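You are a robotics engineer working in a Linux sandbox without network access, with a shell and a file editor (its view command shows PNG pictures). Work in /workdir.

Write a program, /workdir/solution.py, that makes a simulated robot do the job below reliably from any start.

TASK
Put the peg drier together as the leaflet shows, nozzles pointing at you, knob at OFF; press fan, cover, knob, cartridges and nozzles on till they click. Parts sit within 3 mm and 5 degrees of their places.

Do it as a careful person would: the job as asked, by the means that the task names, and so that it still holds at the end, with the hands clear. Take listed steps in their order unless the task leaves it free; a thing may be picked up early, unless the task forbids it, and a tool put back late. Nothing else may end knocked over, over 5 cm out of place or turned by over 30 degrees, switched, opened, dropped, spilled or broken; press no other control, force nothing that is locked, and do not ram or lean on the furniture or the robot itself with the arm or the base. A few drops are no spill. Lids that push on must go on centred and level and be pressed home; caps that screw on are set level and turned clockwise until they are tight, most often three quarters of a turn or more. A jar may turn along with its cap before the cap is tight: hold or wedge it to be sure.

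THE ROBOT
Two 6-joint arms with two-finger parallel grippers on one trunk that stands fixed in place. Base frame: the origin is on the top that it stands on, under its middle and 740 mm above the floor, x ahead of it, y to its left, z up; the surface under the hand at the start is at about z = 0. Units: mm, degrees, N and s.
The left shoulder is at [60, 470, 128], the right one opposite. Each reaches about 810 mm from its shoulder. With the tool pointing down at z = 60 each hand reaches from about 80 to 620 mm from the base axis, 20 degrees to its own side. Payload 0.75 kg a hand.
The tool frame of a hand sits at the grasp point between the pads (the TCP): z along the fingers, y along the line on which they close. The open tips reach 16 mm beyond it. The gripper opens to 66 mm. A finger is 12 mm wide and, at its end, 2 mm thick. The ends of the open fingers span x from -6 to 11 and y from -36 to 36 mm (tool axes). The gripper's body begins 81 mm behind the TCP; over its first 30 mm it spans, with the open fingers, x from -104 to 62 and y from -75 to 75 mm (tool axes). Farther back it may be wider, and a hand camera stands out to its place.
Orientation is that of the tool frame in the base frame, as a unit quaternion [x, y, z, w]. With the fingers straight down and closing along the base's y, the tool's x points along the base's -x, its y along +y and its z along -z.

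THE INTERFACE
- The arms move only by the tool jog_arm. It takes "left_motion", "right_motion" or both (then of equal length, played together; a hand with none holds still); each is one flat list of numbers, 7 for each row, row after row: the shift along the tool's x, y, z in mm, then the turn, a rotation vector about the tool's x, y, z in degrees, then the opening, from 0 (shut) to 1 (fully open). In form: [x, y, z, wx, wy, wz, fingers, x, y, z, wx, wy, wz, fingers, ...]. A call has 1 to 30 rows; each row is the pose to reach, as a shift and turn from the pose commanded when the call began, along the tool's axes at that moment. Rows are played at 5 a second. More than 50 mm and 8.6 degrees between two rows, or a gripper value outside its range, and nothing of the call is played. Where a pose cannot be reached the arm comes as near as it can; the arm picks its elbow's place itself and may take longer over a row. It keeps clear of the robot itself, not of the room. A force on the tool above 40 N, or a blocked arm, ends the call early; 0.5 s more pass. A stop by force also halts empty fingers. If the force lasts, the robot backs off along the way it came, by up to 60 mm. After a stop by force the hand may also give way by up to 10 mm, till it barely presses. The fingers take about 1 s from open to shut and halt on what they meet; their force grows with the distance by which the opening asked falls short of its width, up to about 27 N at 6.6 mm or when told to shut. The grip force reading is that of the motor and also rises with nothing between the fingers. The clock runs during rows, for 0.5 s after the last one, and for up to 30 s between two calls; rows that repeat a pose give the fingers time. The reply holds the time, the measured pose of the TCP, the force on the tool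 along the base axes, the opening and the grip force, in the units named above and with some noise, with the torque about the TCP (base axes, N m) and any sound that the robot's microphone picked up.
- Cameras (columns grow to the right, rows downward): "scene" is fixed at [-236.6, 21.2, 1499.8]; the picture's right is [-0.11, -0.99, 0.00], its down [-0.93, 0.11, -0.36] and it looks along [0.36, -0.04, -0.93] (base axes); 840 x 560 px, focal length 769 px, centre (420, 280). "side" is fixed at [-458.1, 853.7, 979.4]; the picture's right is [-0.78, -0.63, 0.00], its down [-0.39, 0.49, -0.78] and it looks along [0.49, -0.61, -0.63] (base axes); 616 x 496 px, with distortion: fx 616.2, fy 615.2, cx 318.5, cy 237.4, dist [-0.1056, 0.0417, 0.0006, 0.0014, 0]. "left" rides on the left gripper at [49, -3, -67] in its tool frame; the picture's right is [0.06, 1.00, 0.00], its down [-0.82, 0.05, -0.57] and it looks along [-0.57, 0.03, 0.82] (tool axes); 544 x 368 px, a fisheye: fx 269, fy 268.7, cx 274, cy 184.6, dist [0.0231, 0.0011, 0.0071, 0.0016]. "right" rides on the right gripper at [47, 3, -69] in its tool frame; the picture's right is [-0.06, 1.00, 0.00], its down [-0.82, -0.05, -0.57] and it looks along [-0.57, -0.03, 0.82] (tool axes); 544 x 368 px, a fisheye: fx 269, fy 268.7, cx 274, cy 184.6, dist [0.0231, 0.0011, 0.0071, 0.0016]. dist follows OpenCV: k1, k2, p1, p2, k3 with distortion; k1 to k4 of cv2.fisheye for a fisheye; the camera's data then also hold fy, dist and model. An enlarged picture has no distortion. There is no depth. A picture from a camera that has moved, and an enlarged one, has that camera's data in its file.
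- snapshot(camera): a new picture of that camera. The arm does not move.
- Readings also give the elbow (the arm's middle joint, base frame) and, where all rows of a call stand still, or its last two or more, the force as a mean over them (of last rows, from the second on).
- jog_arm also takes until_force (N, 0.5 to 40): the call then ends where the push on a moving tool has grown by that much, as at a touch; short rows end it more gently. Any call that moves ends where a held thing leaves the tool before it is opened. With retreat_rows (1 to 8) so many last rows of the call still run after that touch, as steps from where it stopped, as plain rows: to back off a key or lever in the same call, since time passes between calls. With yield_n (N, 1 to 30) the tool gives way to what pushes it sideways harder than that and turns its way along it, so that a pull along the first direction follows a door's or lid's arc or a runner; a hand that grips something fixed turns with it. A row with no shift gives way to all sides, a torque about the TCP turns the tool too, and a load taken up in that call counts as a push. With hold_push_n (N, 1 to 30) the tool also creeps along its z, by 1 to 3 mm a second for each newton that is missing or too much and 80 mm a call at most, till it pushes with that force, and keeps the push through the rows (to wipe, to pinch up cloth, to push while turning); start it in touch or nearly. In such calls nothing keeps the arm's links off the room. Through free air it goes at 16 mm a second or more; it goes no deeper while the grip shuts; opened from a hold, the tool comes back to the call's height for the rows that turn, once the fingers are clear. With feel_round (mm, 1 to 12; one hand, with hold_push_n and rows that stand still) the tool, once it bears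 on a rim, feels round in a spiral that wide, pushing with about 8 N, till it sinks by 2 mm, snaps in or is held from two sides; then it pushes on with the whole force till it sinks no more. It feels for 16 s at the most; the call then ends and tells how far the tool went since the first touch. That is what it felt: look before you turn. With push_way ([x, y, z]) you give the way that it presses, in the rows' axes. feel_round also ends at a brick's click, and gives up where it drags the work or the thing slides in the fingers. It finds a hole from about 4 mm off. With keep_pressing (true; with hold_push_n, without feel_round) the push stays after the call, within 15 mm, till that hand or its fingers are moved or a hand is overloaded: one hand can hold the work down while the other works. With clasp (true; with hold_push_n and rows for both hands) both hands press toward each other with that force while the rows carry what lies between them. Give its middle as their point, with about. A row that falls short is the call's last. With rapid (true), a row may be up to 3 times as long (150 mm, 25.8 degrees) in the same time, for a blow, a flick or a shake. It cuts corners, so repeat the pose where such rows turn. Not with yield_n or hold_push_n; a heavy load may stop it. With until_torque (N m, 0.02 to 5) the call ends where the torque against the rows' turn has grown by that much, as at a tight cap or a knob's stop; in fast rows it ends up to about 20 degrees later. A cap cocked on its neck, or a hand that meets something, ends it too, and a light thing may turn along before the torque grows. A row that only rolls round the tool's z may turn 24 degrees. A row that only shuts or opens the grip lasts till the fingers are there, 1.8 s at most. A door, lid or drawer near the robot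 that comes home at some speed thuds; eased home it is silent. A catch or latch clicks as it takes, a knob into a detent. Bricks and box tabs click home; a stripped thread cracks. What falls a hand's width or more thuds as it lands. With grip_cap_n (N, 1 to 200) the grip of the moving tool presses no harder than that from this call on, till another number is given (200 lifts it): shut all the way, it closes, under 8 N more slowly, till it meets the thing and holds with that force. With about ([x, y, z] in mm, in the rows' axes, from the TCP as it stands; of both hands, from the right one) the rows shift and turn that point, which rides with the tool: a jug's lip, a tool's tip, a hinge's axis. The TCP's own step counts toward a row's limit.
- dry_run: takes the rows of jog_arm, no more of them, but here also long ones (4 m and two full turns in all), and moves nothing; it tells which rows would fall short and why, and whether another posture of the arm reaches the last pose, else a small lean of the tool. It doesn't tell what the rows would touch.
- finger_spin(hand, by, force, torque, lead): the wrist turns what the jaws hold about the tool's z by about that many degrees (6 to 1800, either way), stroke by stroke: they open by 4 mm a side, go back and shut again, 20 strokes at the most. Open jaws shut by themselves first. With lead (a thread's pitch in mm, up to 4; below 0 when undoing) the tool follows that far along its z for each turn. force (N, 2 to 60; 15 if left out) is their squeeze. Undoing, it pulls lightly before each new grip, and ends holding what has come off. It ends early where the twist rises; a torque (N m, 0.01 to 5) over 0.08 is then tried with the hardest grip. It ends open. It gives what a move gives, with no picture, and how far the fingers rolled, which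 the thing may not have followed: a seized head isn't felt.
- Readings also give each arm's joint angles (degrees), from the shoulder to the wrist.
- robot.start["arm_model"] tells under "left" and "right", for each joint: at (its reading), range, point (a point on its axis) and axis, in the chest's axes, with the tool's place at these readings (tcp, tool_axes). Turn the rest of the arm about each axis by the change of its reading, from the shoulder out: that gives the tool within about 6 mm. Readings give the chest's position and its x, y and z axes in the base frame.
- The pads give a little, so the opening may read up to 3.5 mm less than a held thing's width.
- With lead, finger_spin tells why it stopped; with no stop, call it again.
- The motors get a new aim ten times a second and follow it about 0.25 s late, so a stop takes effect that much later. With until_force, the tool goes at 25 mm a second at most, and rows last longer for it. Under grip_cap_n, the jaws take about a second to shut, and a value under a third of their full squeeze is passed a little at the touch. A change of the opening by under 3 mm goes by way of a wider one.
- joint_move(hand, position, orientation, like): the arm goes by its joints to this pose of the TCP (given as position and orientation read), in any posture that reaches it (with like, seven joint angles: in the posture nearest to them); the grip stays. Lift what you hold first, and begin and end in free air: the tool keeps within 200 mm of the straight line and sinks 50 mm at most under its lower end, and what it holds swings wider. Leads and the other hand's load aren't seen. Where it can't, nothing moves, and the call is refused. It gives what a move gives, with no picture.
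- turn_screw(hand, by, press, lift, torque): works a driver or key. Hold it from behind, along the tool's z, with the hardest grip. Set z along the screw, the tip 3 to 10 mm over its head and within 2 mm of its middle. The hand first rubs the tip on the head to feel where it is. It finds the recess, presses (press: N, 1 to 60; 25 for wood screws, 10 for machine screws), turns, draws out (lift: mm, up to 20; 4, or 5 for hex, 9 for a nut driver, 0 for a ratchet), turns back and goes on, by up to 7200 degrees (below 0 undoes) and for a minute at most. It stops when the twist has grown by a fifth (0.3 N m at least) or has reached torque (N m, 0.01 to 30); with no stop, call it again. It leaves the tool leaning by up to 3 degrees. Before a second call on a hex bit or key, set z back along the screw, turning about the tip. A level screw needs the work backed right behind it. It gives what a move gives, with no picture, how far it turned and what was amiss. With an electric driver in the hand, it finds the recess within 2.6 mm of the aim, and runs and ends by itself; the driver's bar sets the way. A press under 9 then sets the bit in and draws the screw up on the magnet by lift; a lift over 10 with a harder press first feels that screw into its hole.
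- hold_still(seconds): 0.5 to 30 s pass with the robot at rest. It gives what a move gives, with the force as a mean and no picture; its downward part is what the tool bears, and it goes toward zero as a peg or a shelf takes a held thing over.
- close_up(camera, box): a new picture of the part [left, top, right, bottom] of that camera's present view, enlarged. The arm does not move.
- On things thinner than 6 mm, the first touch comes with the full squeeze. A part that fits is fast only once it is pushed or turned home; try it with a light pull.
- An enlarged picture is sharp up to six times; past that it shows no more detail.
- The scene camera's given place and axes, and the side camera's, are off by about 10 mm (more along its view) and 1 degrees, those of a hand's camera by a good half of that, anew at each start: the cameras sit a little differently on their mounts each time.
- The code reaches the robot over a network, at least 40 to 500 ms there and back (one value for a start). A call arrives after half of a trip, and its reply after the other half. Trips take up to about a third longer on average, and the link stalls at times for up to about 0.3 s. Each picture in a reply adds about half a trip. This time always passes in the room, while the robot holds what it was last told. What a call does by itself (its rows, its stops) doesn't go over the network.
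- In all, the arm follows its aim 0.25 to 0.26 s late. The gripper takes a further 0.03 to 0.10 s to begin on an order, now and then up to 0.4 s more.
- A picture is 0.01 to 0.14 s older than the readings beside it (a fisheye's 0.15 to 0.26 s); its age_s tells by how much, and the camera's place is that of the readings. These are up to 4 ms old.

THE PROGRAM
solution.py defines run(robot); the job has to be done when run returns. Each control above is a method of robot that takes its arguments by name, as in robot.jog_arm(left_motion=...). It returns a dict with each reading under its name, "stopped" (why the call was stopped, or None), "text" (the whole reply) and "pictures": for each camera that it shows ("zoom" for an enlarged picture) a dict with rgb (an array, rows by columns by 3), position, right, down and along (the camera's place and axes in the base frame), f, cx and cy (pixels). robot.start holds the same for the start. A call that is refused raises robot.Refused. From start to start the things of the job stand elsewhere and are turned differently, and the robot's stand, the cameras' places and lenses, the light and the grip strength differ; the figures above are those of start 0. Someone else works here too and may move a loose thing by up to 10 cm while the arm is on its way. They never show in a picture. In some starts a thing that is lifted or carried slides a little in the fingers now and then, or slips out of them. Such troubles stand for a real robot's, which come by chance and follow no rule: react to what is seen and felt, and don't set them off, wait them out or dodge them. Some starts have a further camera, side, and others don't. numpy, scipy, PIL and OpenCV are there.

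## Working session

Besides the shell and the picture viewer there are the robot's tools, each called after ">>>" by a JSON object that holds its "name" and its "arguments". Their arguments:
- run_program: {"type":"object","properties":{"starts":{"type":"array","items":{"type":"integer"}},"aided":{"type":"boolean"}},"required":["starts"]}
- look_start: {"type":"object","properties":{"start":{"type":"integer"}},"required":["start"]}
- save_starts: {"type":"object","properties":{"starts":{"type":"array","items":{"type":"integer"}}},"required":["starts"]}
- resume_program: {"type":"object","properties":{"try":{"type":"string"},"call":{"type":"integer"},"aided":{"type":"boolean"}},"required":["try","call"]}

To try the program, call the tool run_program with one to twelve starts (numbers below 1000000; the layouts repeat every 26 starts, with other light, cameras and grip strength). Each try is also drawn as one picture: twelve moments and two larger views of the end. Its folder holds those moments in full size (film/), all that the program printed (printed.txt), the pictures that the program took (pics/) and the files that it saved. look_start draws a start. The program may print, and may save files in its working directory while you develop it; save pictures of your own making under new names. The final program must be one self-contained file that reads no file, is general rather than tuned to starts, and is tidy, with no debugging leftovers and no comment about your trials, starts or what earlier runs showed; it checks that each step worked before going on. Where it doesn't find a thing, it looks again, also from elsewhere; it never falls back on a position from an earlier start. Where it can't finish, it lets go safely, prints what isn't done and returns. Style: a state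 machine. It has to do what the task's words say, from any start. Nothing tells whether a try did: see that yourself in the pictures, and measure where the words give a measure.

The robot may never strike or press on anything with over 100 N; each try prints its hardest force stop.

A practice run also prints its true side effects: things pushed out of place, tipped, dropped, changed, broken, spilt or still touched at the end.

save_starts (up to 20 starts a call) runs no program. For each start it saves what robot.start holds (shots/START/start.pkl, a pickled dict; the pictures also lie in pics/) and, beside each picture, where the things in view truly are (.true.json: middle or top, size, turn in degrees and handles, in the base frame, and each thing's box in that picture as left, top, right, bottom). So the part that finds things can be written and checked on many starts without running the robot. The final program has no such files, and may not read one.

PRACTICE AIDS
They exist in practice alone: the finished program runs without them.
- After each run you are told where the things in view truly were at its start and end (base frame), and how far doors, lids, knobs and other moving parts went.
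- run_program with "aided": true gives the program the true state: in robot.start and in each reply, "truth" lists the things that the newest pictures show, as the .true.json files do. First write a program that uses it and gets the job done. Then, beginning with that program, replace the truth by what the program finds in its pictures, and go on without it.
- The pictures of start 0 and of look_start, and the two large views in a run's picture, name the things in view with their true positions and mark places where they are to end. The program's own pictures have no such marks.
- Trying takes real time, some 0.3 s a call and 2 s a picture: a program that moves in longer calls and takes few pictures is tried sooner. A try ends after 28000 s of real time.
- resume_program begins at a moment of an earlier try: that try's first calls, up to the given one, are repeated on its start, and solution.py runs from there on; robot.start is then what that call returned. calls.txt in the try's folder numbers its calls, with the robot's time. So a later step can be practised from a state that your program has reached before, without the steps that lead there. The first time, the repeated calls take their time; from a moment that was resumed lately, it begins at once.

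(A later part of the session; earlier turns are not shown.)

```bash
cd /workdir && cat src/a_geometry.py src/b_models.py
```

```text
"""Assembles the peg shoe drier with two soft arms, guided by the cameras.

The arms are first calibrated against the drier's base. Each part is then found by fitting its shape
to the edges in pictures, picked up, measured again in the hand, lined up with its seat, pressed home
and checked. Units are mm, degrees and N; a pose is a 4 x 4 matrix in the robot's base frame.
"""
from dataclasses import dataclass, field
from enum import Enum, auto
from itertools import product

import cv2
import numpy as np
from scipy.optimize import least_squares
from scipy.sparse.csgraph import dijkstra
from scipy.spatial import ConvexHull
from scipy.spatial.transform import Rotation


# ---------------------------------------------------------------- poses and convex bodies

X, Y, Z = 0, 1, 2
inv = np.linalg.inv


def norm(vectors):
    return np.linalg.norm(vectors, axis=-1)


def unit(vectors):
    return vectors / (norm(vectors)[..., None] + 1e-12)


def wrap(degrees, period=360):
    return (degrees + period / 2) % period - period / 2


def shift(x=0.0, y=0.0, z=0.0):
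    pose = np.tile(np.eye(4), np.broadcast(x, y, z).shape + (1, 1))
    pose[..., X, 3], pose[..., Y, 3], pose[..., Z, 3] = x, y, z
    return pose


def turn(axis, degrees):
    angle = np.radians(degrees)
    pose = np.tile(np.eye(4), np.shape(angle) + (1, 1))
    i, j = (axis + 1) % 3, (axis + 2) % 3
    pose[..., i, i] = pose[..., j, j] = np.cos(angle)
    pose[..., j, i], pose[..., i, j] = np.sin(angle), -np.sin(angle)
    return pose


def pose_of(motion):
    """The pose for a shift and a rotation vector, given as six numbers."""
    motion = np.asarray(motion, float)
    pose = shift(*motion.T[:3])
    pose[..., :3, :3] = Rotation.from_rotvec(motion[..., 3:], degrees=True).as_matrix()
    return pose


def motion_of(pose):
    spin = Rotation.from_matrix(pose[..., :3, :3]).as_rotvec(degrees=True)
    return np.concatenate([pose[..., :3, 3], spin], -1)


def carry(pose, points):
    return np.asarray(points) @ np.swapaxes(pose[..., :3, :3], -1, -2) + pose[..., None, :3, 3]


def place_of(pose):
    return pose[..., :3, 3]


def yaw_of(pose):
    return np.degrees(np.arctan2(pose[..., Y, X], pose[..., X, X]))


def tilt_of(pose):
    return np.degrees(np.arccos(np.clip(pose[..., Z, Z], -1, 1)))


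def level(pose, height):
    """The pose set upright at the given height."""
    return shift(pose[X, 3], pose[Y, 3], height) @ turn(Z, yaw_of(pose))


class Solid:
    """A convex body, kept as its corners and its bounding planes."""

    def __init__(self, corners, planes=None):
        self.corners = np.asarray(corners, float)
        if planes is None:
            planes = np.unique(ConvexHull(self.corners).equations.round(4), axis=0)
        self.planes = planes
        self.low, self.high = self.corners.min(0), self.corners.max(0)

    def at(self, pose):
        return Solid(carry(pose, self.corners), self.planes @ inv(pose))

    def heights(self, points):
        """How far the points lie outside each of the planes."""
        return points @ self.planes[:, :3].T + self.planes[:, 3]

    def hides(self, eye, points, margin):
        """Which points lie behind this body, grown by the margin, as seen from the eye."""
        start, end = self.heights(eye) - margin, self.heights(points) - margin
        crossing = start / (start - end + 1e-12)
        enter = np.where(start > 0, np.where(end < 0, crossing, np.inf), 0).max(1)
        leave = np.where((start <= 0) & (end > 0), crossing, 1).min(1)
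        return enter < leave

    def beads(self):
        """Balls (x, y, z, radius) that fill the body's bounding box."""
        radius = (self.high - self.low).min() / 2
        counts = np.ceil((self.high - self.low - 2 * radius) / (1.3 * radius) + 0.8).astype(int)
        rows = [np.linspace(a + radius, b - radius, n) for a, b, n in zip(self.low, self.high, counts)]
        return np.array([(*centre, 1.25 * radius) for centre in product(*rows)])


def block(xs, ys, zs):
    return Solid(list(product(xs, ys, zs)))


def ring(radius, height=0.0, count=36):
    angle = (np.arange(count) + 0.3) * 2 * np.pi / count
    return np.stack([radius * np.cos(angle), radius * np.sin(angle), np.full(count, float(height))], 1)


def lathe(*profile):
    """The round body through the given (radius, height) pairs."""
    return Solid(np.vstack([ring(radius, height) for radius, height in profile]))


def clearance(centres, radii, solids, limit):
    """The least gap between each set of balls (..., n, 3) and the solids, up to the limit."""
    points = centres.reshape(-1, 3)
    radii = np.broadcast_to(radii, centres.shape[:-1]).ravel()
    gaps = np.full(len(points), float(limit))
    reach = limit + radii.max()
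    low, high = points.min(0) - reach, points.max(0) + reach
    for solid in solids:
        if (solid.high > low).all() and (solid.low < high).all():
            beyond = np.maximum(solid.low - points, points - solid.high)
            beyond = np.maximum(np.maximum(beyond[:, X], beyond[:, Y]), beyond[:, Z])
            near = np.flatnonzero(beyond - radii < gaps)
            distance = np.maximum(solid.heights(points[near]).max(1), beyond[near])
            gaps[near] = np.minimum(gaps[near], distance - radii[near])
    return gaps.reshape(centres.shape[:-1]).min(-1)


# ---------------------------------------------------------------- shapes of the parts

def mark(points, across, sight=(-1.0, 1.0)):
    """Edge points on an upward face: place, way from strong to weak, face normal and range of sight."""
    count = len(points)
    return np.hstack([points, across, np.tile([0, 0, 1.0], (count, 1)), np.tile(sight, (count, 1))])


def circle(x, y, z, radius, outward=1, sight=(-1.0, 1.0)):
    ways = ring(1.0, count=int(np.clip(2.5 * radius, 20, 44)))
    return mark([x, y, z] + radius * ways, outward * ways, sight)


def rectangle(x, y, z, half_x, half_y, outward=1, sight=(-1.0, 1.0), spacing=2.5):
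    points, ways = [], []
    for side, (depth, length) in enumerate([(half_x, half_y), (half_y, half_x)] * 2):
        pose = shift(x, y, z) @ turn(Z, 90 * side)
        along = np.linspace(-0.85, 0.85, max(2, int(2 * length / spacing))) * length
        points += [carry(pose, [(depth, a, 0) for a in along])]
        ways += [outward * pose[:3, X]] * len(along)
    return mark(np.vstack(points), np.array(ways), sight)


def posed(pose, marks):
    spin = pose[:3, :3].T
    return np.hstack([carry(pose, marks[:, :3]), marks[:, 3:6] @ spin, marks[:, 6:9] @ spin, marks[:, 9:]])


class Model:
    """A thing's shape, with its origin under its middle: convex bodies, and edges that show on them.

    `shade` names the picture channel in which the outline shows; `marks` maps channels to further edges.
    """

    def __init__(self, name, shade, solids, **marks):
        self.name, self.shade, self.solids = name, shade, solids
        self.marks = {channel: np.vstack(edges) for channel, edges in marks.items()}
        self.corners = np.vstack([solid.corners for solid in solids])
        low, high = self.corners.min(0), self.corners.max(0)
        self.middle, self.height, self.radius = (low + high) / 2, high[Z], norm(high - low) / 2
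        self.beads = np.vstack([solid.beads() for solid in solids])


def rounded_block(half_x, half_y, height, edge):
    cuts = [(a, b, c) for a, b, c in product((0, edge), repeat=3) if a + b + c == 2 * edge]
    return Solid([(i * (half_x - a), j * (half_y - b), height / 2 + k * (height / 2 - c))
                  for a, b, c in cuts for i, j, k in product((-1, 1), repeat=3)])


def nozzle_model(cup=17.0, mouth=12.1, start=30.0, knee=52.5, ahead=28.5, top=75.8, taper=1.2, bore=9.0):
    """A cup that tapers along a curve to a mouth, which looks along -y."""
    t = np.linspace(0, 1, 7)
    heights = (1 - t) ** 2 * start + 2 * t * (1 - t) * knee + t ** 2 * top
    leans = np.degrees(np.arctan2(t * ahead, (1 - t) * (knee - start) + t * (top - knee)))
    poses = shift(0, -ahead * t ** 2, heights) @ turn(X, leans)
    rings = [carry(pose, ring(radius, count=24)) for pose, radius in zip(poses, cup + (mouth - cup) * t ** taper)]
    solids = [lathe((cup, 0), (cup, start))] + [Solid(np.vstack(pair)) for pair in zip(rings, rings[1:])]
    return Model("nozzle", "orange", solids, bright=[posed(poses[-1], circle(0, 0, 0.2, bore, -1))])


DECK = 62.0
SOCKETS = [(-120, 50), (-120, -50), (120, 50), (120, -50)]
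BAYS = [(-58.1, -4.5), (58.1, -4.5)]
WELL, PIN = (0, 45), (0, -52)


def base_model():
    """The base, with its origin on the deck and its front toward -y."""
    far, near = (0.2, 1), (-1, -0.25)
    solids = [block((-160, 160), (-95, 95), (-DECK, 0)), lathe((3, 0), (3, 10)).at(shift(*PIN))]
    edges = [rectangle(0, 0, 0, 160, 95, -1, (0.02, 1), 6), circle(*WELL, 0, 26.2, -1, far)]
    for x, y in SOCKETS:
        solids += [lathe((16.5, 0), (16.5, 7)).at(shift(x, y))]
        edges += [circle(x, y, 7, 16.5, 1, far), circle(x, y, 7, 13.3, -1, far), circle(x, y, 0, 16.5, -1, near)]
    for x, y in BAYS:
        solids += [block((x - 12, x + 12), (y - 18.5, y + 18.5), (0, 14))]
        edges += [rectangle(x, y, 14, 12, 18.5, 1, far, 4), rectangle(x, y, 14, 9.5, 15.5, -1, far, 4),
                  rectangle(x, y, 0, 12, 18.5, -1, near, 4)]
    return Model("base", None, solids, bright=edges)


BASE = base_model()
FAN = Model("fan", "red", [lathe((21, 0), (21, 2.4)), lathe((6.9, 2.4), (6.9, 31), (6.2, 32))])
FILTER = Model("filter", "any", [lathe((25.5, 0), (25.5, 26))],
               bright=[circle(0, 0, 26, 10.8), circle(0, 0, 26, 25.5, -1)])
COVER = Model("cover", "teal", [lathe((29.5, 0), (29.5, 23.3), (28.2, 24.4))],
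              bright=[circle(0, 0, 25, r + 1.15 * way, -way) for r in (6.9, 11.9, 16.9, 21.9) for way in (-1, 1)])
CARTRIDGE = Model("cartridge", "green", [rounded_block(9, 15, 40, 1.0)])
KNOB = Model("knob", "orange", [lathe((16, 0), (16, 13), (14.9, 18.6), (13.6, 19.8))],
             orange=[rectangle(0, 8.3, 20, 1.65, 6.3, -1, spacing=0.8)])
TRAY = Model("tray", "teal", [block((-29, 29), (-85, 85), (0, 16))],
             teal=[circle(0, y, 2, 17.3, -1) for y in (-50, 50)])
TUBE = Model("tube", "any", [lathe((12, 0), (13, 1.5), (13, 27)), lathe((21, 27), (21, 30)),
                             lathe((15, 30), (15, 145)), lathe((13, 145), (13, 160.2), (11, 162.5))],
             bright=[circle(0, 0, 163, 9.3, -1)])
NOZZLE = nozzle_model()


@dataclass(eq=False)
class Thing:
    model: Model
    pose: np.ndarray

    def solids(self):
        return [solid.at(self.pose) for solid in self.model.solids]

    @property
    def middle(self):
        return carry(self.pose, [self.model.middle])[0]
```

```bash
cd /workdir && cat src/c_vision.py
```

```text
# ---------------------------------------------------------------- fitting shapes to pictures

HUES = {"orange": (0.86, 0.51), "red": (1.0, 0.04), "green": (-0.7, 0.71), "teal": (-0.99, -0.1)}


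def camera_pose(picture):
    axes = np.stack([picture["right"], picture["down"], picture["along"]], 1)
    pose = shift(*picture["position"])
    pose[:3, :3] = Rotation.from_matrix(axes).as_matrix()
    return pose


def white_of(picture):
    """The colour of the bright grey surfaces, which fill most of any wide picture."""
    pixels = picture["rgb"][::4, ::4].reshape(-1, 3).astype(np.float32)
    grey = pixels.mean(1)
    return np.median(pixels[(grey >= np.percentile(grey, 60)) & (grey <= np.percentile(grey, 90))], 0)


def sample(image, pixels):
    x, y = pixels.astype(np.float32).transpose(2, 0, 1)
    return cv2.remap(image, x, y, cv2.INTER_LINEAR, borderMode=cv2.BORDER_CONSTANT)


class View:
    """An undistorted picture, the pose of its camera, and the bodies that may block its sight."""

    def __init__(self, picture, pose, white):
        self.rgb = cv2.GaussianBlur(picture["rgb"].astype(np.float32) / white, (0, 0), 0.8)
        self.f, self.centre = picture["f"], np.array([picture["cx"], picture["cy"]]) - 0.5
        self.size = np.array(self.rgb.shape[1::-1])
        self.pose, self.screens, self.channels = pose, [], {}

    @property
    def eye(self):
        return place_of(self.pose)

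    def depths(self, points):
        return np.maximum((points - self.eye) @ self.pose[:3, Z], 1.0)

    def pixels(self, points):
        return (points - self.eye) @ self.pose[:3, :2] * (self.f / self.depths(points))[..., None] + self.centre

    def shows(self, points, border=0.0):
        pixels = self.pixels(points)
        return ((pixels > border) & (pixels < self.size - 1 - border)).all(-1)

    def point_at(self, pixel, height):
        """Where the line of sight through a pixel reaches the given height."""
        ray = self.pose[:3, :3] @ np.append((pixel - self.centre) / self.f, 1)
        return self.eye + ray * (height - self.eye[Z]) / min(ray[Z], -1e-3)

    def channel(self, name):
        """How strongly each pixel shows one of the hues, or else its brightness."""
        if name not in self.channels:
            red, green, blue = cv2.split(self.rgb)
            grey = (red + green + blue) / 3
            if name in HUES:
                u, v = HUES[name]
                along, across = (red - green) * u + (green - blue) * v, (red - green) * v - (green - blue) * u
                self.channels[name] = np.clip((along - 2 * np.abs(across)) / (grey + 0.1), 0, 0.7)
            else:
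                self.channels[name] = np.log(grey + 0.15)
        return self.channels[name]

    def hidden(self, points, solids, margin):
        """Which of the points lie behind any of the solids."""
        near = points + unit(self.eye - points) * (1 + 2 * max(margin, 0))
        low, high = np.minimum(points.min(0), self.eye) - margin, np.maximum(points.max(0), self.eye) + margin
        hidden = np.zeros(len(points), bool)
        for solid in solids:
            if (solid.high > low).all() and (solid.low < high).all():
                size = norm(solid.high - solid.low) / 2 + 2 * abs(margin)
                close = norm(np.cross((solid.high + solid.low) / 2 - self.eye, unit(near - self.eye))) < size
                hidden[close] |= solid.hides(self.eye, near[close], margin)
        return hidden


def outline(view, model, pose):
    """Evenly spaced points on a thing's outline, and the outline's normals there."""
    cover = np.zeros(view.size[::-1], np.uint8)
    spacing = norm(np.ptp(view.pixels(carry(pose, model.corners)).clip(0, view.size), axis=0)) / 70 + 0.5
    points, tangents = [], []
    for solid in model.solids:
        corners = carry(pose, solid.corners)
        pixels = view.pixels(corners).clip(-1e4, 1e4)
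        order = cv2.convexHull(pixels.astype(np.float32), returnPoints=False)[:, 0]
        cv2.fillConvexPoly(cover, (pixels[order] * 16).astype(np.int32), 1, shift=4)
        order = np.append(order, order[0])
        corners = corners[order]
        sides = np.diff(corners, axis=0)
        ends = np.append(0, norm(np.diff(pixels[order], axis=0)).cumsum())
        stations = np.arange(0.5, ends[-1], max(spacing, ends[-1] / 400))
        index = np.searchsorted(ends, stations) - 1
        points += [corners[index] + sides[index] * ((stations - ends[index]) / np.diff(ends)[index])[:, None]]
        tangents += [sides[index]]
    points = np.vstack(points)
    normals = unit(np.cross(np.vstack(tangents), points - view.eye))
    outside = view.pixels(points) + 2 * unit(normals @ view.pose[:3, :2])
    free = sample(cover, outside[None])[0] == 0
    return points[free], normals[free]


def edges_of(view, model, pose, screened=True):
    """Yields the edges that should show, for each channel, as points and normals from strong to weak."""
    sets = [(model.shade, *outline(view, model, pose))] if model.shade else []
    for channel, marks in model.marks.items():
        points, across, facing, sight = np.hsplit(posed(pose, marks), [3, 6, 9])
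        back = unit(view.eye - points)
        lean = (back * across).sum(1)
        seen = ((back * facing).sum(1) > 0.25) & (lean >= sight[:, 0]) & (lean <= sight[:, 1])
        sets += [(channel, points[seen], unit(np.cross(np.cross(facing, across), back))[seen])]
    for channel, points, normals in sets:
        seen = view.shows(points, 3)
        if screened and seen.any():
            seen[seen] = ~view.hidden(points[seen], view.screens, 1.5)
        if seen.any():
            yield channel, points[seen], normals[seen]


def match_edges(view, model, pose, reach):
    """For each edge point: place, normal, offset to the edge in the picture, its strength and mm per pixel."""
    matches = [np.zeros((0, 9))]
    for channel, points, normals in edges_of(view, model, pose):
        ways = normals @ view.pose[:3, :2]
        scales = view.depths(points) / view.f * norm(ways)
        span = int(np.clip(reach / np.median(scales), 3, 60))
        steps = np.arange(-span - 2, span + 3)
        pixels = view.pixels(points)[:, None] + unit(ways)[:, None] * steps[:, None]
        profile = sample(view.channel(channel), pixels.clip(0, view.size - 1))
        drop = profile[:, :-2] - profile[:, 2:]
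        if channel == "any":
            drop = np.abs(drop)
        before, peak, after = drop[:, :-2], drop[:, 1:-1], drop[:, 2:]
        steps = steps[2:-2]
        merit = np.sqrt(peak.clip(0)) * np.exp(-0.5 * (steps / (0.7 * span)) ** 2) * (peak >= before) * (peak >= after)
        best = np.arange(len(points)), merit.argmax(1)
        bend = np.minimum(before[best] - 2 * peak[best] + after[best], -1e-6)
        offsets = (steps[best[1]] + (0.5 * (before[best] - after[best]) / bend).clip(-0.5, 0.5)) * scales
        strength = (peak[best] / (0.08 if channel in HUES else 0.05) - 0.25).clip(0, 1) * (merit[best] > 0)
        matches += [np.column_stack([points, normals, offsets, strength, scales])]
    return np.vstack(matches)


def converge(views, model, pivot, local, spread, reach, motion):
    """Matches edges and corrects the pose in turn, within an ever shorter reach."""
    prior, pose, agreement = np.diag(1 / spread ** 2), pivot @ pose_of(motion) @ local, 0.0
    for width in [*np.geomspace(reach, 1.0, 2 + int(np.log2(reach) * 1.5)), 1.0]:
        matches = np.vstack([match_edges(view, model, pose, width) for view in views])
        if len(matches) < 12:
            return pose, 0.0
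        points, normals, (offsets, strength, scales) = matches[:, :3], matches[:, 3:6], matches[:, 6:].T
        normals = normals @ pivot[:3, :3]
        slopes = np.hstack([normals, np.radians(np.cross(carry(inv(pivot), points) - motion[:3], normals))])
        noise = np.hypot(0.15, 0.4 * scales)
        trust = strength / noise ** 2 * min(1.0, 40 * len(views) / len(matches))
        step = np.zeros(6)
        for slack in (1.0, 0.5, 0.3, 0.2):
            weights = trust / (1 + ((slopes @ step - offsets) / np.maximum(slack * width, 1.5 * noise)) ** 2) ** 2
            step = np.linalg.solve(slopes.T * weights @ slopes + prior, slopes.T @ (weights * offsets) - prior @ motion)
        motion = motion + step
        pose = pivot @ pose_of(motion) @ local
        agreement = np.mean(strength * (np.abs(slopes @ step - offsets) < np.hypot(0.5, scales)))
    return pose, agreement


def fit(views, model, pose, spread, reach, pivot=None, tries=5):
    """Moves a pose till the model's edges lie on those in the views; gives it, and the share that do.

    `spread` tells how far the pose may be off along and about the axes of `pivot`, which is upright and in
    the thing's middle if left out. Edges are first sought within `reach`, from up to `tries` first guesses.
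    """
    if pivot is None:
        pivot = shift(*carry(pose, [model.middle])[0])
    spread, best = np.asarray(spread, float), (pose, 0.0)
    scatter = np.minimum(spread, [reach] * 3 + [np.degrees(reach / model.radius)] * 3)
    guesses = np.vstack([np.zeros(6), np.random.default_rng(0).normal(size=(tries - 1, 6)) * scatter * 0.7])
    for guess in guesses:
        result = converge(views, model, pivot, inv(pivot) @ pose, spread, reach, guess)
        best = max(best, result, key=lambda entry: entry[1])
        if best[1] > 0.93:
            break
    return best


def search(view, model, poses, radius):
    """Slides each pose over the table, up to `radius`, to where it fits best; gives them best first."""
    middle = carry(poses[0], [model.middle])[0]
    scale = view.depths(middle) / view.f
    shrink = min(1.0, scale / max(radius / 14, model.radius / 60))
    span = int(np.ceil(radius / scale * shrink))
    slides = np.mgrid[-span:span + 1, -span:span + 1].reshape(2, -1).T
    slides = slides[norm(slides) <= span]
    fields, ranked = {}, []
    for pose in poses:
        scores, count = np.zeros(len(slides)), 0
        for channel, points, normals in edges_of(view, model, pose, screened=False):
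            if channel not in fields:
                small = cv2.resize(view.channel(channel), None, fx=shrink, fy=shrink, interpolation=cv2.INTER_AREA)
                slope = np.dstack(np.gradient(cv2.GaussianBlur(small, (0, 0), 0.7))[::-1])
                fields[channel] = slope / (norm(slope)[..., None] + 0.03)
            pixels = (view.pixels(points[::2]) + 0.5) * shrink - 0.5
            found = sample(fields[channel], pixels[None] + slides[:, None])
            ways = unit(normals[::2] @ view.pose[:3, :2])
            along = -found[..., X] * ways[:, X] - found[..., Y] * ways[:, Y]
            if channel == "any":
                along = np.abs(along) - np.abs(found[..., X] * ways[:, Y] - found[..., Y] * ways[:, X])
            scores, count = scores + along.sum(1), count + len(pixels)
        middle = carry(pose, [model.middle])[0]
        moved = view.point_at(view.pixels(middle) + slides[scores.argmax()] / shrink, middle[Z])
        ranked += [(scores.max() / (count + 10), shift(*(moved - middle)) @ pose)]
    return [pose for _, pose in sorted(ranked, key=lambda entry: -entry[0])]
```

```bash
cd /workdir && cat src/d_arm.py
```

```text
# ---------------------------------------------------------------- the arms

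SHOULDERS = {"left": (60, 470, 128), "right": (60, -470, 128)}
ELBOW, FOREARM, HAND = (59.55, 0, 300), 300.0, 199.8
LOWEST = np.array([-110, -70, 20, -150, 10, -168.0])
HIGHEST = np.array([110, 66, 160, 150, 120, 168.0])
PARKED = np.array([0, -28, 78, 0, 90, 0.0])
SAG = np.array([0, -0.8, -0.45, 0, -0.07, 0])
FRICTION = np.array([0.17, 0.65, 0.45, 0.1, 0.17, 0.1])
LEAST_REVERSAL = np.array([0.06, 0.3, 0.3, 0.25, 0.25, 0.2])
STIFFNESS = np.array([1100, 6900, 5900, 1200, 1300, 1000.0])
FULL_OPENING = 66.0
PAD = 10.0

FINGER = np.array([[16, -2, 8, 0, 2], [-42, -24, 24, 5, 27], [-56, -29, 27, 7, 27], [-74, -21, 18, 7, 27.0]])
UPPER_ARM = [block((-25, 25), (-25, 25), (130, 315))]
LOWER_ARM = [block((-45, 45), (-48, 48), (-30, 100)), block((-28, 28), (-28, 28), (90, 180)),
             block((-45, 45), (-48, 48), (170, 330))]
GRIPPER = [block((-22, 28), (-76, 76), (-105, -72)), block((-40, 14), (-24, 24), (-135, -85)),
           block((-118, -62), (-23, 23), (-138, -93)), block((-65, -40), (-15, 15), (-135, -110)),
           block((38, 64), (-16, 16), (-98, -72)), block((-35, 35), (-40, 40), (-220, -135))]
LINK_BEADS = [np.vstack([solid.beads() for solid in link]) + [0, 0, 0, 4] for link in (UPPER_ARM, LOWER_ARM, GRIPPER)]


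def finger_points(opening, way):
    """Points on the surface of one finger; FINGER holds its sections as z, x from, x to, y from, y to."""
    heights = np.array([16, 10, 2, -8, -19, -30, -42, -56, -74])
    sections = np.array([np.interp(-heights, -FINGER[:, 0], column) for column in FINGER.T]).T
    return np.array([(x, way * (opening / 2 + y), z) for z, x0, x1, y0, y1 in sections
                     for x in (x0, (x0 + x1) / 2, x1) for y in (y0, y1)])


def hand_beads(opening):
    points = np.vstack([finger_points(opening, way) for way in (-1, 1)])
    return np.vstack([LINK_BEADS[2], np.column_stack([points, np.zeros(len(points))])])


def links(foot, joints):
    """The poses of upper arm, forearm and tool."""
    waist, shoulder, elbow, roll, pitch, spin = np.moveaxis(joints, -1, 0)
    upper = foot @ turn(Z, waist) @ turn(Y, shoulder)
    lower = upper @ shift(*ELBOW) @ turn(Y, elbow)
    return upper, lower, lower @ shift(z=FOREARM) @ turn(Z, roll) @ turn(Y, pitch) @ turn(Z, spin) @ shift(z=HAND)


def solve(foot, tool):
    """The joint angles for tool poses; not a number where the arm is too short."""
    tool = inv(foot) @ tool
    x, y, z = np.moveaxis(place_of(tool) - HAND * tool[..., :3, Z], -1, 0)
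    upper, crook, out = norm(np.array(ELBOW)), np.arctan2(ELBOW[X], ELBOW[Z]), np.hypot(x, y)
    cosine = (out ** 2 + z ** 2 - upper ** 2 - FOREARM ** 2) / (2 * upper * FOREARM)
    bend = np.arccos(np.where(np.abs(cosine) <= 1, cosine, np.nan))
    lean = np.arctan2(out, z) - np.arctan2(FOREARM * np.sin(bend), upper + FOREARM * np.cos(bend))
    waist, shoulder, elbow = np.degrees([np.arctan2(y, x), lean - crook, bend + crook])
    wrist = turn(Y, -shoulder - elbow) @ turn(Z, -waist) @ tool
    roll, spin = np.arctan2(wrist[..., Y, Z], wrist[..., X, Z]), np.arctan2(wrist[..., Z, Y], -wrist[..., Z, X])
    return np.stack([waist, shoulder, elbow, np.degrees(roll), tilt_of(wrist), np.degrees(spin)], -1)


def slack(joints):
    """How far the joints are from a limit, or the wrist from the waist's axis; negative if not allowed."""
    wrist_out = np.sin(np.radians(joints[..., 1] + 11)) + np.sin(np.radians(joints[..., 1] + joints[..., 2]))
    room = np.minimum(np.minimum(joints - LOWEST, HIGHEST - joints).min(-1), 100 * (wrist_out - 0.3))
    return np.nan_to_num(room, nan=-99.0)


def between(start, end, spacing):
    """Joint angles from start to end, so close that no point of the arm moves much more than `spacing`."""
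    travel = np.radians(np.abs(end - start)) @ [500, 500, 400, 180, 200, 100]
    return np.linspace(start, end, 2 + int(travel / spacing))


class Setback(Exception):
    """A step did not work; the job looks again and plans anew."""


class Arm:
    """One arm with its gripper and camera.

    `reading`, `aim` and commands are in the robot's own terms; `joints` and `tool` are corrected by the
    calibration, which is `foot`, `offsets` and `mount`.
    """

    def __init__(self, robot, side):
        self.robot, self.side = robot, side
        self.nominal = self.foot = shift(*SHOULDERS[side])
        self.offsets, self.mount = np.zeros(6), np.eye(4)
        self.held, self.grasp, self.grip = None, None, 1.0
        self.ways, self.clicked = np.zeros(6), False
        self.note(robot.start)
        self.aim = self.reading
        self.lens = robot.start["pictures"][side]
        self.white, self.bracket = white_of(self.lens), inv(self.reading) @ camera_pose(self.lens)

    def note(self, reply):
        self.reading = shift(*reply[f"{self.side}_position"])
        self.reading[:3, :3] = Rotation.from_quat(reply[f"{self.side}_orientation"]).as_matrix()
        self.opening, self.angles = reply[f"{self.side}_opening"], reply[f"{self.side}_joint angles"]
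        self.clicked |= any(sound in reply["text"] for sound in ("snap", "click"))

    def solve(self, tool):
        return solve(self.foot, tool)

    def tool_at(self, joints):
        return links(self.foot, joints)[2]

    @property
    def joints(self):
        return solve(self.nominal, self.reading) + self.offsets

    @property
    def command(self):
        return solve(self.nominal, self.aim) + self.offsets

    @property
    def tool(self):
        return self.tool_at(self.joints)

    @property
    def camera(self):
        """The camera's pose in the tool frame."""
        return self.bracket @ self.mount

    def slopes(self, point):
        """How a point of the tool moves with each joint, in mm a degree."""
        places = carry(self.tool_at(self.joints + 0.01 * np.eye(7, 6)), [point])[:, 0]
        return (places[:6] - places[6]).T / 0.01

    def fingers(self):
        return [Solid(finger_points(self.opening, way)).at(self.tool) for way in (-1, 1)]

    def solids(self, joints=None):
        poses = links(self.foot, self.joints if joints is None else joints)
        fingers = [Solid(finger_points(self.opening, way)) for way in (-1, 1)]
        return [solid.at(pose) for link, pose in zip((UPPER_ARM, LOWER_ARM, GRIPPER + fingers), poses) for solid in link]

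    def gaps(self, joints, solids, opening=None, load=None, limit=30):
        """The room round the arm in each of the postures, with the beads of a load given in the tool frame."""
        hand = hand_beads(self.opening if opening is None else opening)
        beads = [*LINK_BEADS[:2], hand if load is None else np.vstack([hand, load])]
        centres = np.concatenate([carry(pose, b[:, :3]) for pose, b in zip(links(self.foot, joints), beads)], -2)
        return clearance(centres, np.concatenate([b[:, 3] for b in beads]), solids, limit)

    def load(self):
        if self.held is None:
            return None
        beads = self.held.model.beads
        return np.column_stack([carry(self.grasp, beads[:, :3]), beads[:, 3]])

    def look(self, points):
        """An enlarged picture that holds the given points."""
        local = carry(inv(self.tool @ self.camera), points)
        pixels = unit(local[:, :2]) * np.arctan2(norm(local[:, :2]), local[:, Z])[:, None] * self.lens["f"]
        picture = close_up(self.robot, self.side, pixels + [self.lens["cx"], self.lens["cy"]])
        self.reading = camera_pose(picture) @ inv(self.bracket)
        view = View(picture, self.tool @ self.camera, self.white)
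        view.screens = self.fingers()
        return view

    def rows(self, commands):
        """The rows of a call that commands these postures."""
        poses = links(self.nominal, np.asarray(commands) - self.offsets)[2]
        return poses, np.column_stack([motion_of(inv(self.aim) @ poses), np.full(len(poses), self.grip)])

    def jog(self, commands):
        jog_together({self: commands})

    def take_aim(self):
        """Makes sure of the commanded pose, which the readings do not tell."""
        turned = Rotation.from_matrix(self.aim[:3, :3]).as_quat().tolist()
        self.note(self.robot.joint_move(hand=self.side, position=place_of(self.aim).tolist(), orientation=turned,
                                        like=self.angles))

    def lead(self, path):
        """Commands for a row of postures, each ahead by what gravity and friction take."""
        commands, last = [], self.joints
        for joints in path:
            self.ways = np.where(np.abs(joints - last) > 0.1, np.sign(joints - last), self.ways)
            commands, last = commands + [joints + SAG + self.ways * FRICTION], joints
        return commands

    def play(self, commands):
        """Plays commanded postures, adding rows where a step is too long for one."""
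        rows = [self.command]
        for end in commands:
            tools = self.tool_at(np.linspace(rows[-1], end, 11))
            steps = 10 * motion_of(inv(tools[:-1]) @ tools[1:])
            count = 1 + int(max(norm(steps[:, :3]).max() / 47, norm(steps[:, 3:]).max() / 8.2))
            rows += list(np.linspace(rows[-1], end, count + 1)[1:])
        rows = np.array(rows[1:])
        while len(rows):
            count = np.sum(np.maximum.accumulate(norm(self.rows(rows[:30])[1][:, 3:6])) < 165)
            self.jog(rows[:count])
            rows = rows[count:]

    def follow(self, path):
        """Takes the joints through the postures in free air."""
        self.play(self.lead(path))
        if np.abs(self.command - self.joints - SAG).max() > 1.6:
            self.take_aim()
        if np.abs(path[-1] - self.joints).max() > 5:
            raise Setback(f"the {self.side} arm did not get where it was sent")

    def line(self, goal, step=15.0):
        """Moves the tool straight to the goal, by `step` mm a row."""
        start = self.tool
        motion = motion_of(inv(start) @ goal)
        count = 1 + int(max(norm(motion[:3]), 4 * norm(motion[3:])) / step)
        path = self.solve(start @ pose_of(motion * np.linspace(0, 1, count + 1)[1:, None]))
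        if slack(path).min() < -4:
            raise Setback(f"the {self.side} arm cannot follow a line")
        self.play(self.lead(path))

    def ease(self, goal, point, run_up=0.0, step=5.0):
        """A short move that puts a point of the tool in its place, sparing the joints small reversals.

        `run_up` keeps the waist short by so many degrees, so that the next move finds it under way.
        """
        joints, command, slopes = self.joints, self.command, self.slopes(point)
        steps = self.solve(goal) - [run_up, 0, 0, 0, 0, 0] - joints
        if not np.abs(steps).max() < 45:
            raise Setback(f"the {self.side} arm cannot reach its aim")
        idle = np.abs(steps) < np.where(np.sign(steps) == self.ways, 0.03, LEAST_REVERSAL)
        missing, free = slopes @ (steps * idle), slopes * ~idle
        steps = steps * ~idle + np.linalg.solve(free.T @ free + np.eye(6), free.T @ missing)
        kept = np.clip(command - joints, SAG - FRICTION - 0.4, SAG + FRICTION + 0.4)
        lead = np.where(np.sign(steps) == self.ways, kept, SAG + np.sign(steps) * FRICTION)
        self.ways = np.where(idle, self.ways, np.sign(steps))
        shares = np.linspace(0, 1, 2 + int(norm(slopes @ steps) / step))[1:, None]
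        self.play(np.where(idle, command, joints + lead + shares * steps))

    def approach(self, goal, point, offsets):
        """Comes to the last of the offsets from the goal by way of the others."""
        for index, offset in enumerate(offsets):
            self.ease(shift(*offset) @ goal, point, 0.25 * (len(offsets) - 1 - index))

    def press(self, goal, point, force):
        """Commands what it takes to bear straight down at a point of the tool, with the tool at the goal."""
        torques = -force * np.degrees(self.slopes(point)[Z])
        self.ways = np.where(np.abs(torques) > 30 * force, np.sign(torques), self.ways)
        command = self.solve(goal) + SAG + np.where(np.abs(torques) > 30 * force, self.ways, 0) * FRICTION
        if not np.abs(command - self.joints).max() < 45:
            raise Setback(f"the {self.side} arm cannot reach its aim")
        command += torques / STIFFNESS
        count = 2 + int(norm(self.slopes(point) @ (command - self.command)) / 4)
        self.play(np.linspace(self.command, command, count + 1)[1:])

    def relax(self):
        """Takes back any push, leaving the tool where it is."""
        self.play([self.joints + SAG])

    def route(self, goal, solids):
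        """The shortest clear way to a posture, over a few postures in between."""
        start, load = self.joints, self.load()
        need = min(20, self.gaps(np.array([start, goal]), solids, load=load).min() - 2)
        lifts = [end - [0, lift, 0, 0, 0, 0] for end in (start, goal) for lift in (8, 18, 35)]
        random = np.random.default_rng(0)
        for count in (0, 30, 120):
            mixes = start + random.uniform(size=(count, 6)) * (goal - start)
            mixes += random.normal(size=(count, 6)) * [15, 15, 20, 15, 20, 15] - [0, 15, 10, 0, 0, 0]
            stops = np.vstack([lifts, mixes])
            stops = np.vstack([start, goal, stops[(self.gaps(stops, solids, load=load) > 15) & (slack(stops) > 0)]])
            lengths, checked = norm((stops[:, None] - stops) * [1, 1, 1, 0.5, 0.5, 0.3]) + 10, set()
            for _ in range(150):
                total, before = dijkstra(lengths, indices=0, return_predecessors=True)
                if np.isinf(total[1]):
                    break
                order = [1]
                while order[0] != 0:
                    order.insert(0, before[order[0]])
                for a, b in set(zip(order, order[1:])) - checked:
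                    if self.gaps(between(stops[a], stops[b], 25), solids, load=load).min() < need:
                        lengths[a, b] = lengths[b, a] = 0
                        break
                    checked.add((a, b))
                else:
                    return stops[order]
        raise Setback(f"no clear way for the {self.side} arm")

    def travel(self, goal, solids):
        """Moves to a posture by a clear way, starting and stopping gently."""
        if slack(goal) < -4:
            raise Setback(f"the {self.side} arm cannot reach its aim")
        stops = self.route(goal, solids)
        dense = np.vstack([between(a, b, 8) for a, b in zip(stops, stops[1:])])
        poses = self.tool_at(dense)
        steps = motion_of(inv(poses[:-1]) @ poses[1:])
        paces = np.maximum(norm(steps[:, :3]) / 36, norm(steps[:, 3:]) / 7)
        clock = np.append(0, np.maximum(paces, np.abs(np.diff(dense, axis=0)).max(1) / 9).cumsum())
        count = int(clock[-1]) + 3
        speeds = np.minimum(1, np.minimum(np.arange(1, count + 1), np.arange(count, 0, -1)) / 3)
        times = speeds.cumsum() / speeds.sum() * clock[-1]
        self.follow(np.array([np.interp(times, clock, column) for column in dense.T]).T)

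        self.grip = float(np.clip(opening / FULL_OPENING, 0, 1))
        self.jog([self.command] * 2)


def jog_together(commands):
    """Plays commanded postures for one arm, or as many for each of both, in one call."""
    plans = {arm: arm.rows(postures) for arm, postures in commands.items()}
    motions = {f"{arm.side}_motion": rows.ravel().round(3).tolist() for arm, (_, rows) in plans.items()}
    reply = next(iter(plans)).robot.jog_arm(**motions)
    for arm, (poses, _) in plans.items():
        arm.note(reply)
        arm.aim = arm.reading if reply["stopped"] else poses[-1]
    if reply["stopped"]:
        raise Setback(reply["stopped"])
    if "out of reach" in reply["text"]:
        raise Setback("a pose was out of reach")


def close_up(robot, camera, pixels):
    """An enlarged picture of the part of a camera's view that holds the given pixels."""
    size = np.array(robot.start["pictures"][camera]["rgb"].shape[1::-1])
    low, high = pixels.min(0).clip(0, size - 60), pixels.max(0).clip(60, size)
    spare = np.maximum(60 - (high - low), 0) / 2
    box = np.append(low - spare, high + spare).round().astype(int).tolist()
    return robot.close_up(camera=camera, box=box)["pictures"]["zoom"]


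def scene_view(robot, scale=0.8):
    """Enlarged pictures of the table from the scene camera, joined into one that looks straight down."""
    wide = robot.start["pictures"]["scene"]
    camera = View(wide, camera_pose(wide), white_of(wide))
    space = block((-130, 780), (-680, 640), (0, 170)).corners
    ground = np.array([camera.eye + (corner - camera.eye) * camera.eye[Z] / (camera.eye - corner)[Z] for corner in space])
    left, far, size = ground[:, Y].max(), ground[:, X].max(), (np.ptp(ground, axis=0)[[Y, X]] / scale).astype(int)
    grid = np.mgrid[:size[1], :size[0]].astype(np.float32) * scale
    spots = camera.pixels(np.dstack([far - grid[0], left - grid[1], 0 * grid[0]]))
    pixels = camera.pixels(space).clip(0, camera.size)
    zoom = np.clip(camera.depths(np.array([300, 0, 0])) / camera.f / scale, 1.5, 3.5)
    counts = np.ceil(np.ptp(pixels, axis=0) / camera.size * zoom - 0.2).astype(int)
    cuts = [np.linspace(low, high, count + 1) for low, high, count in zip(pixels.min(0), pixels.max(0), counts)]
    rgb = sample(wide["rgb"], spots) * 0
    for (x0, x1), (y0, y1) in product(*(zip(cut, cut[1:]) for cut in cuts)):
        inside = cv2.inRange(spots, (x0 - 0.5, y0 - 0.5), (x1 - 0.5, y1 - 0.5)) > 0
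        if inside.mean() > 0.002:
            tile = close_up(robot, "scene", np.array([(x0 - 3, y0 - 3), (x1 + 3, y1 + 3)]))
            within = (spots[inside] - camera.centre) * tile["f"] / camera.f + [tile["cx"] - 0.5, tile["cy"] - 0.5]
            full = np.zeros_like(spots)
            full[inside] = within
            rgb[inside] = sample(tile["rgb"], full)[inside]
    picture = {"rgb": rgb, "f": camera.eye[Z] / scale,
               "cx": (left - camera.eye[Y]) / scale + 0.5, "cy": (far - camera.eye[X]) / scale + 0.5}
    return View(picture, shift(*camera.eye) @ turn(Z, -90) @ turn(X, 180), white_of(wide))
```

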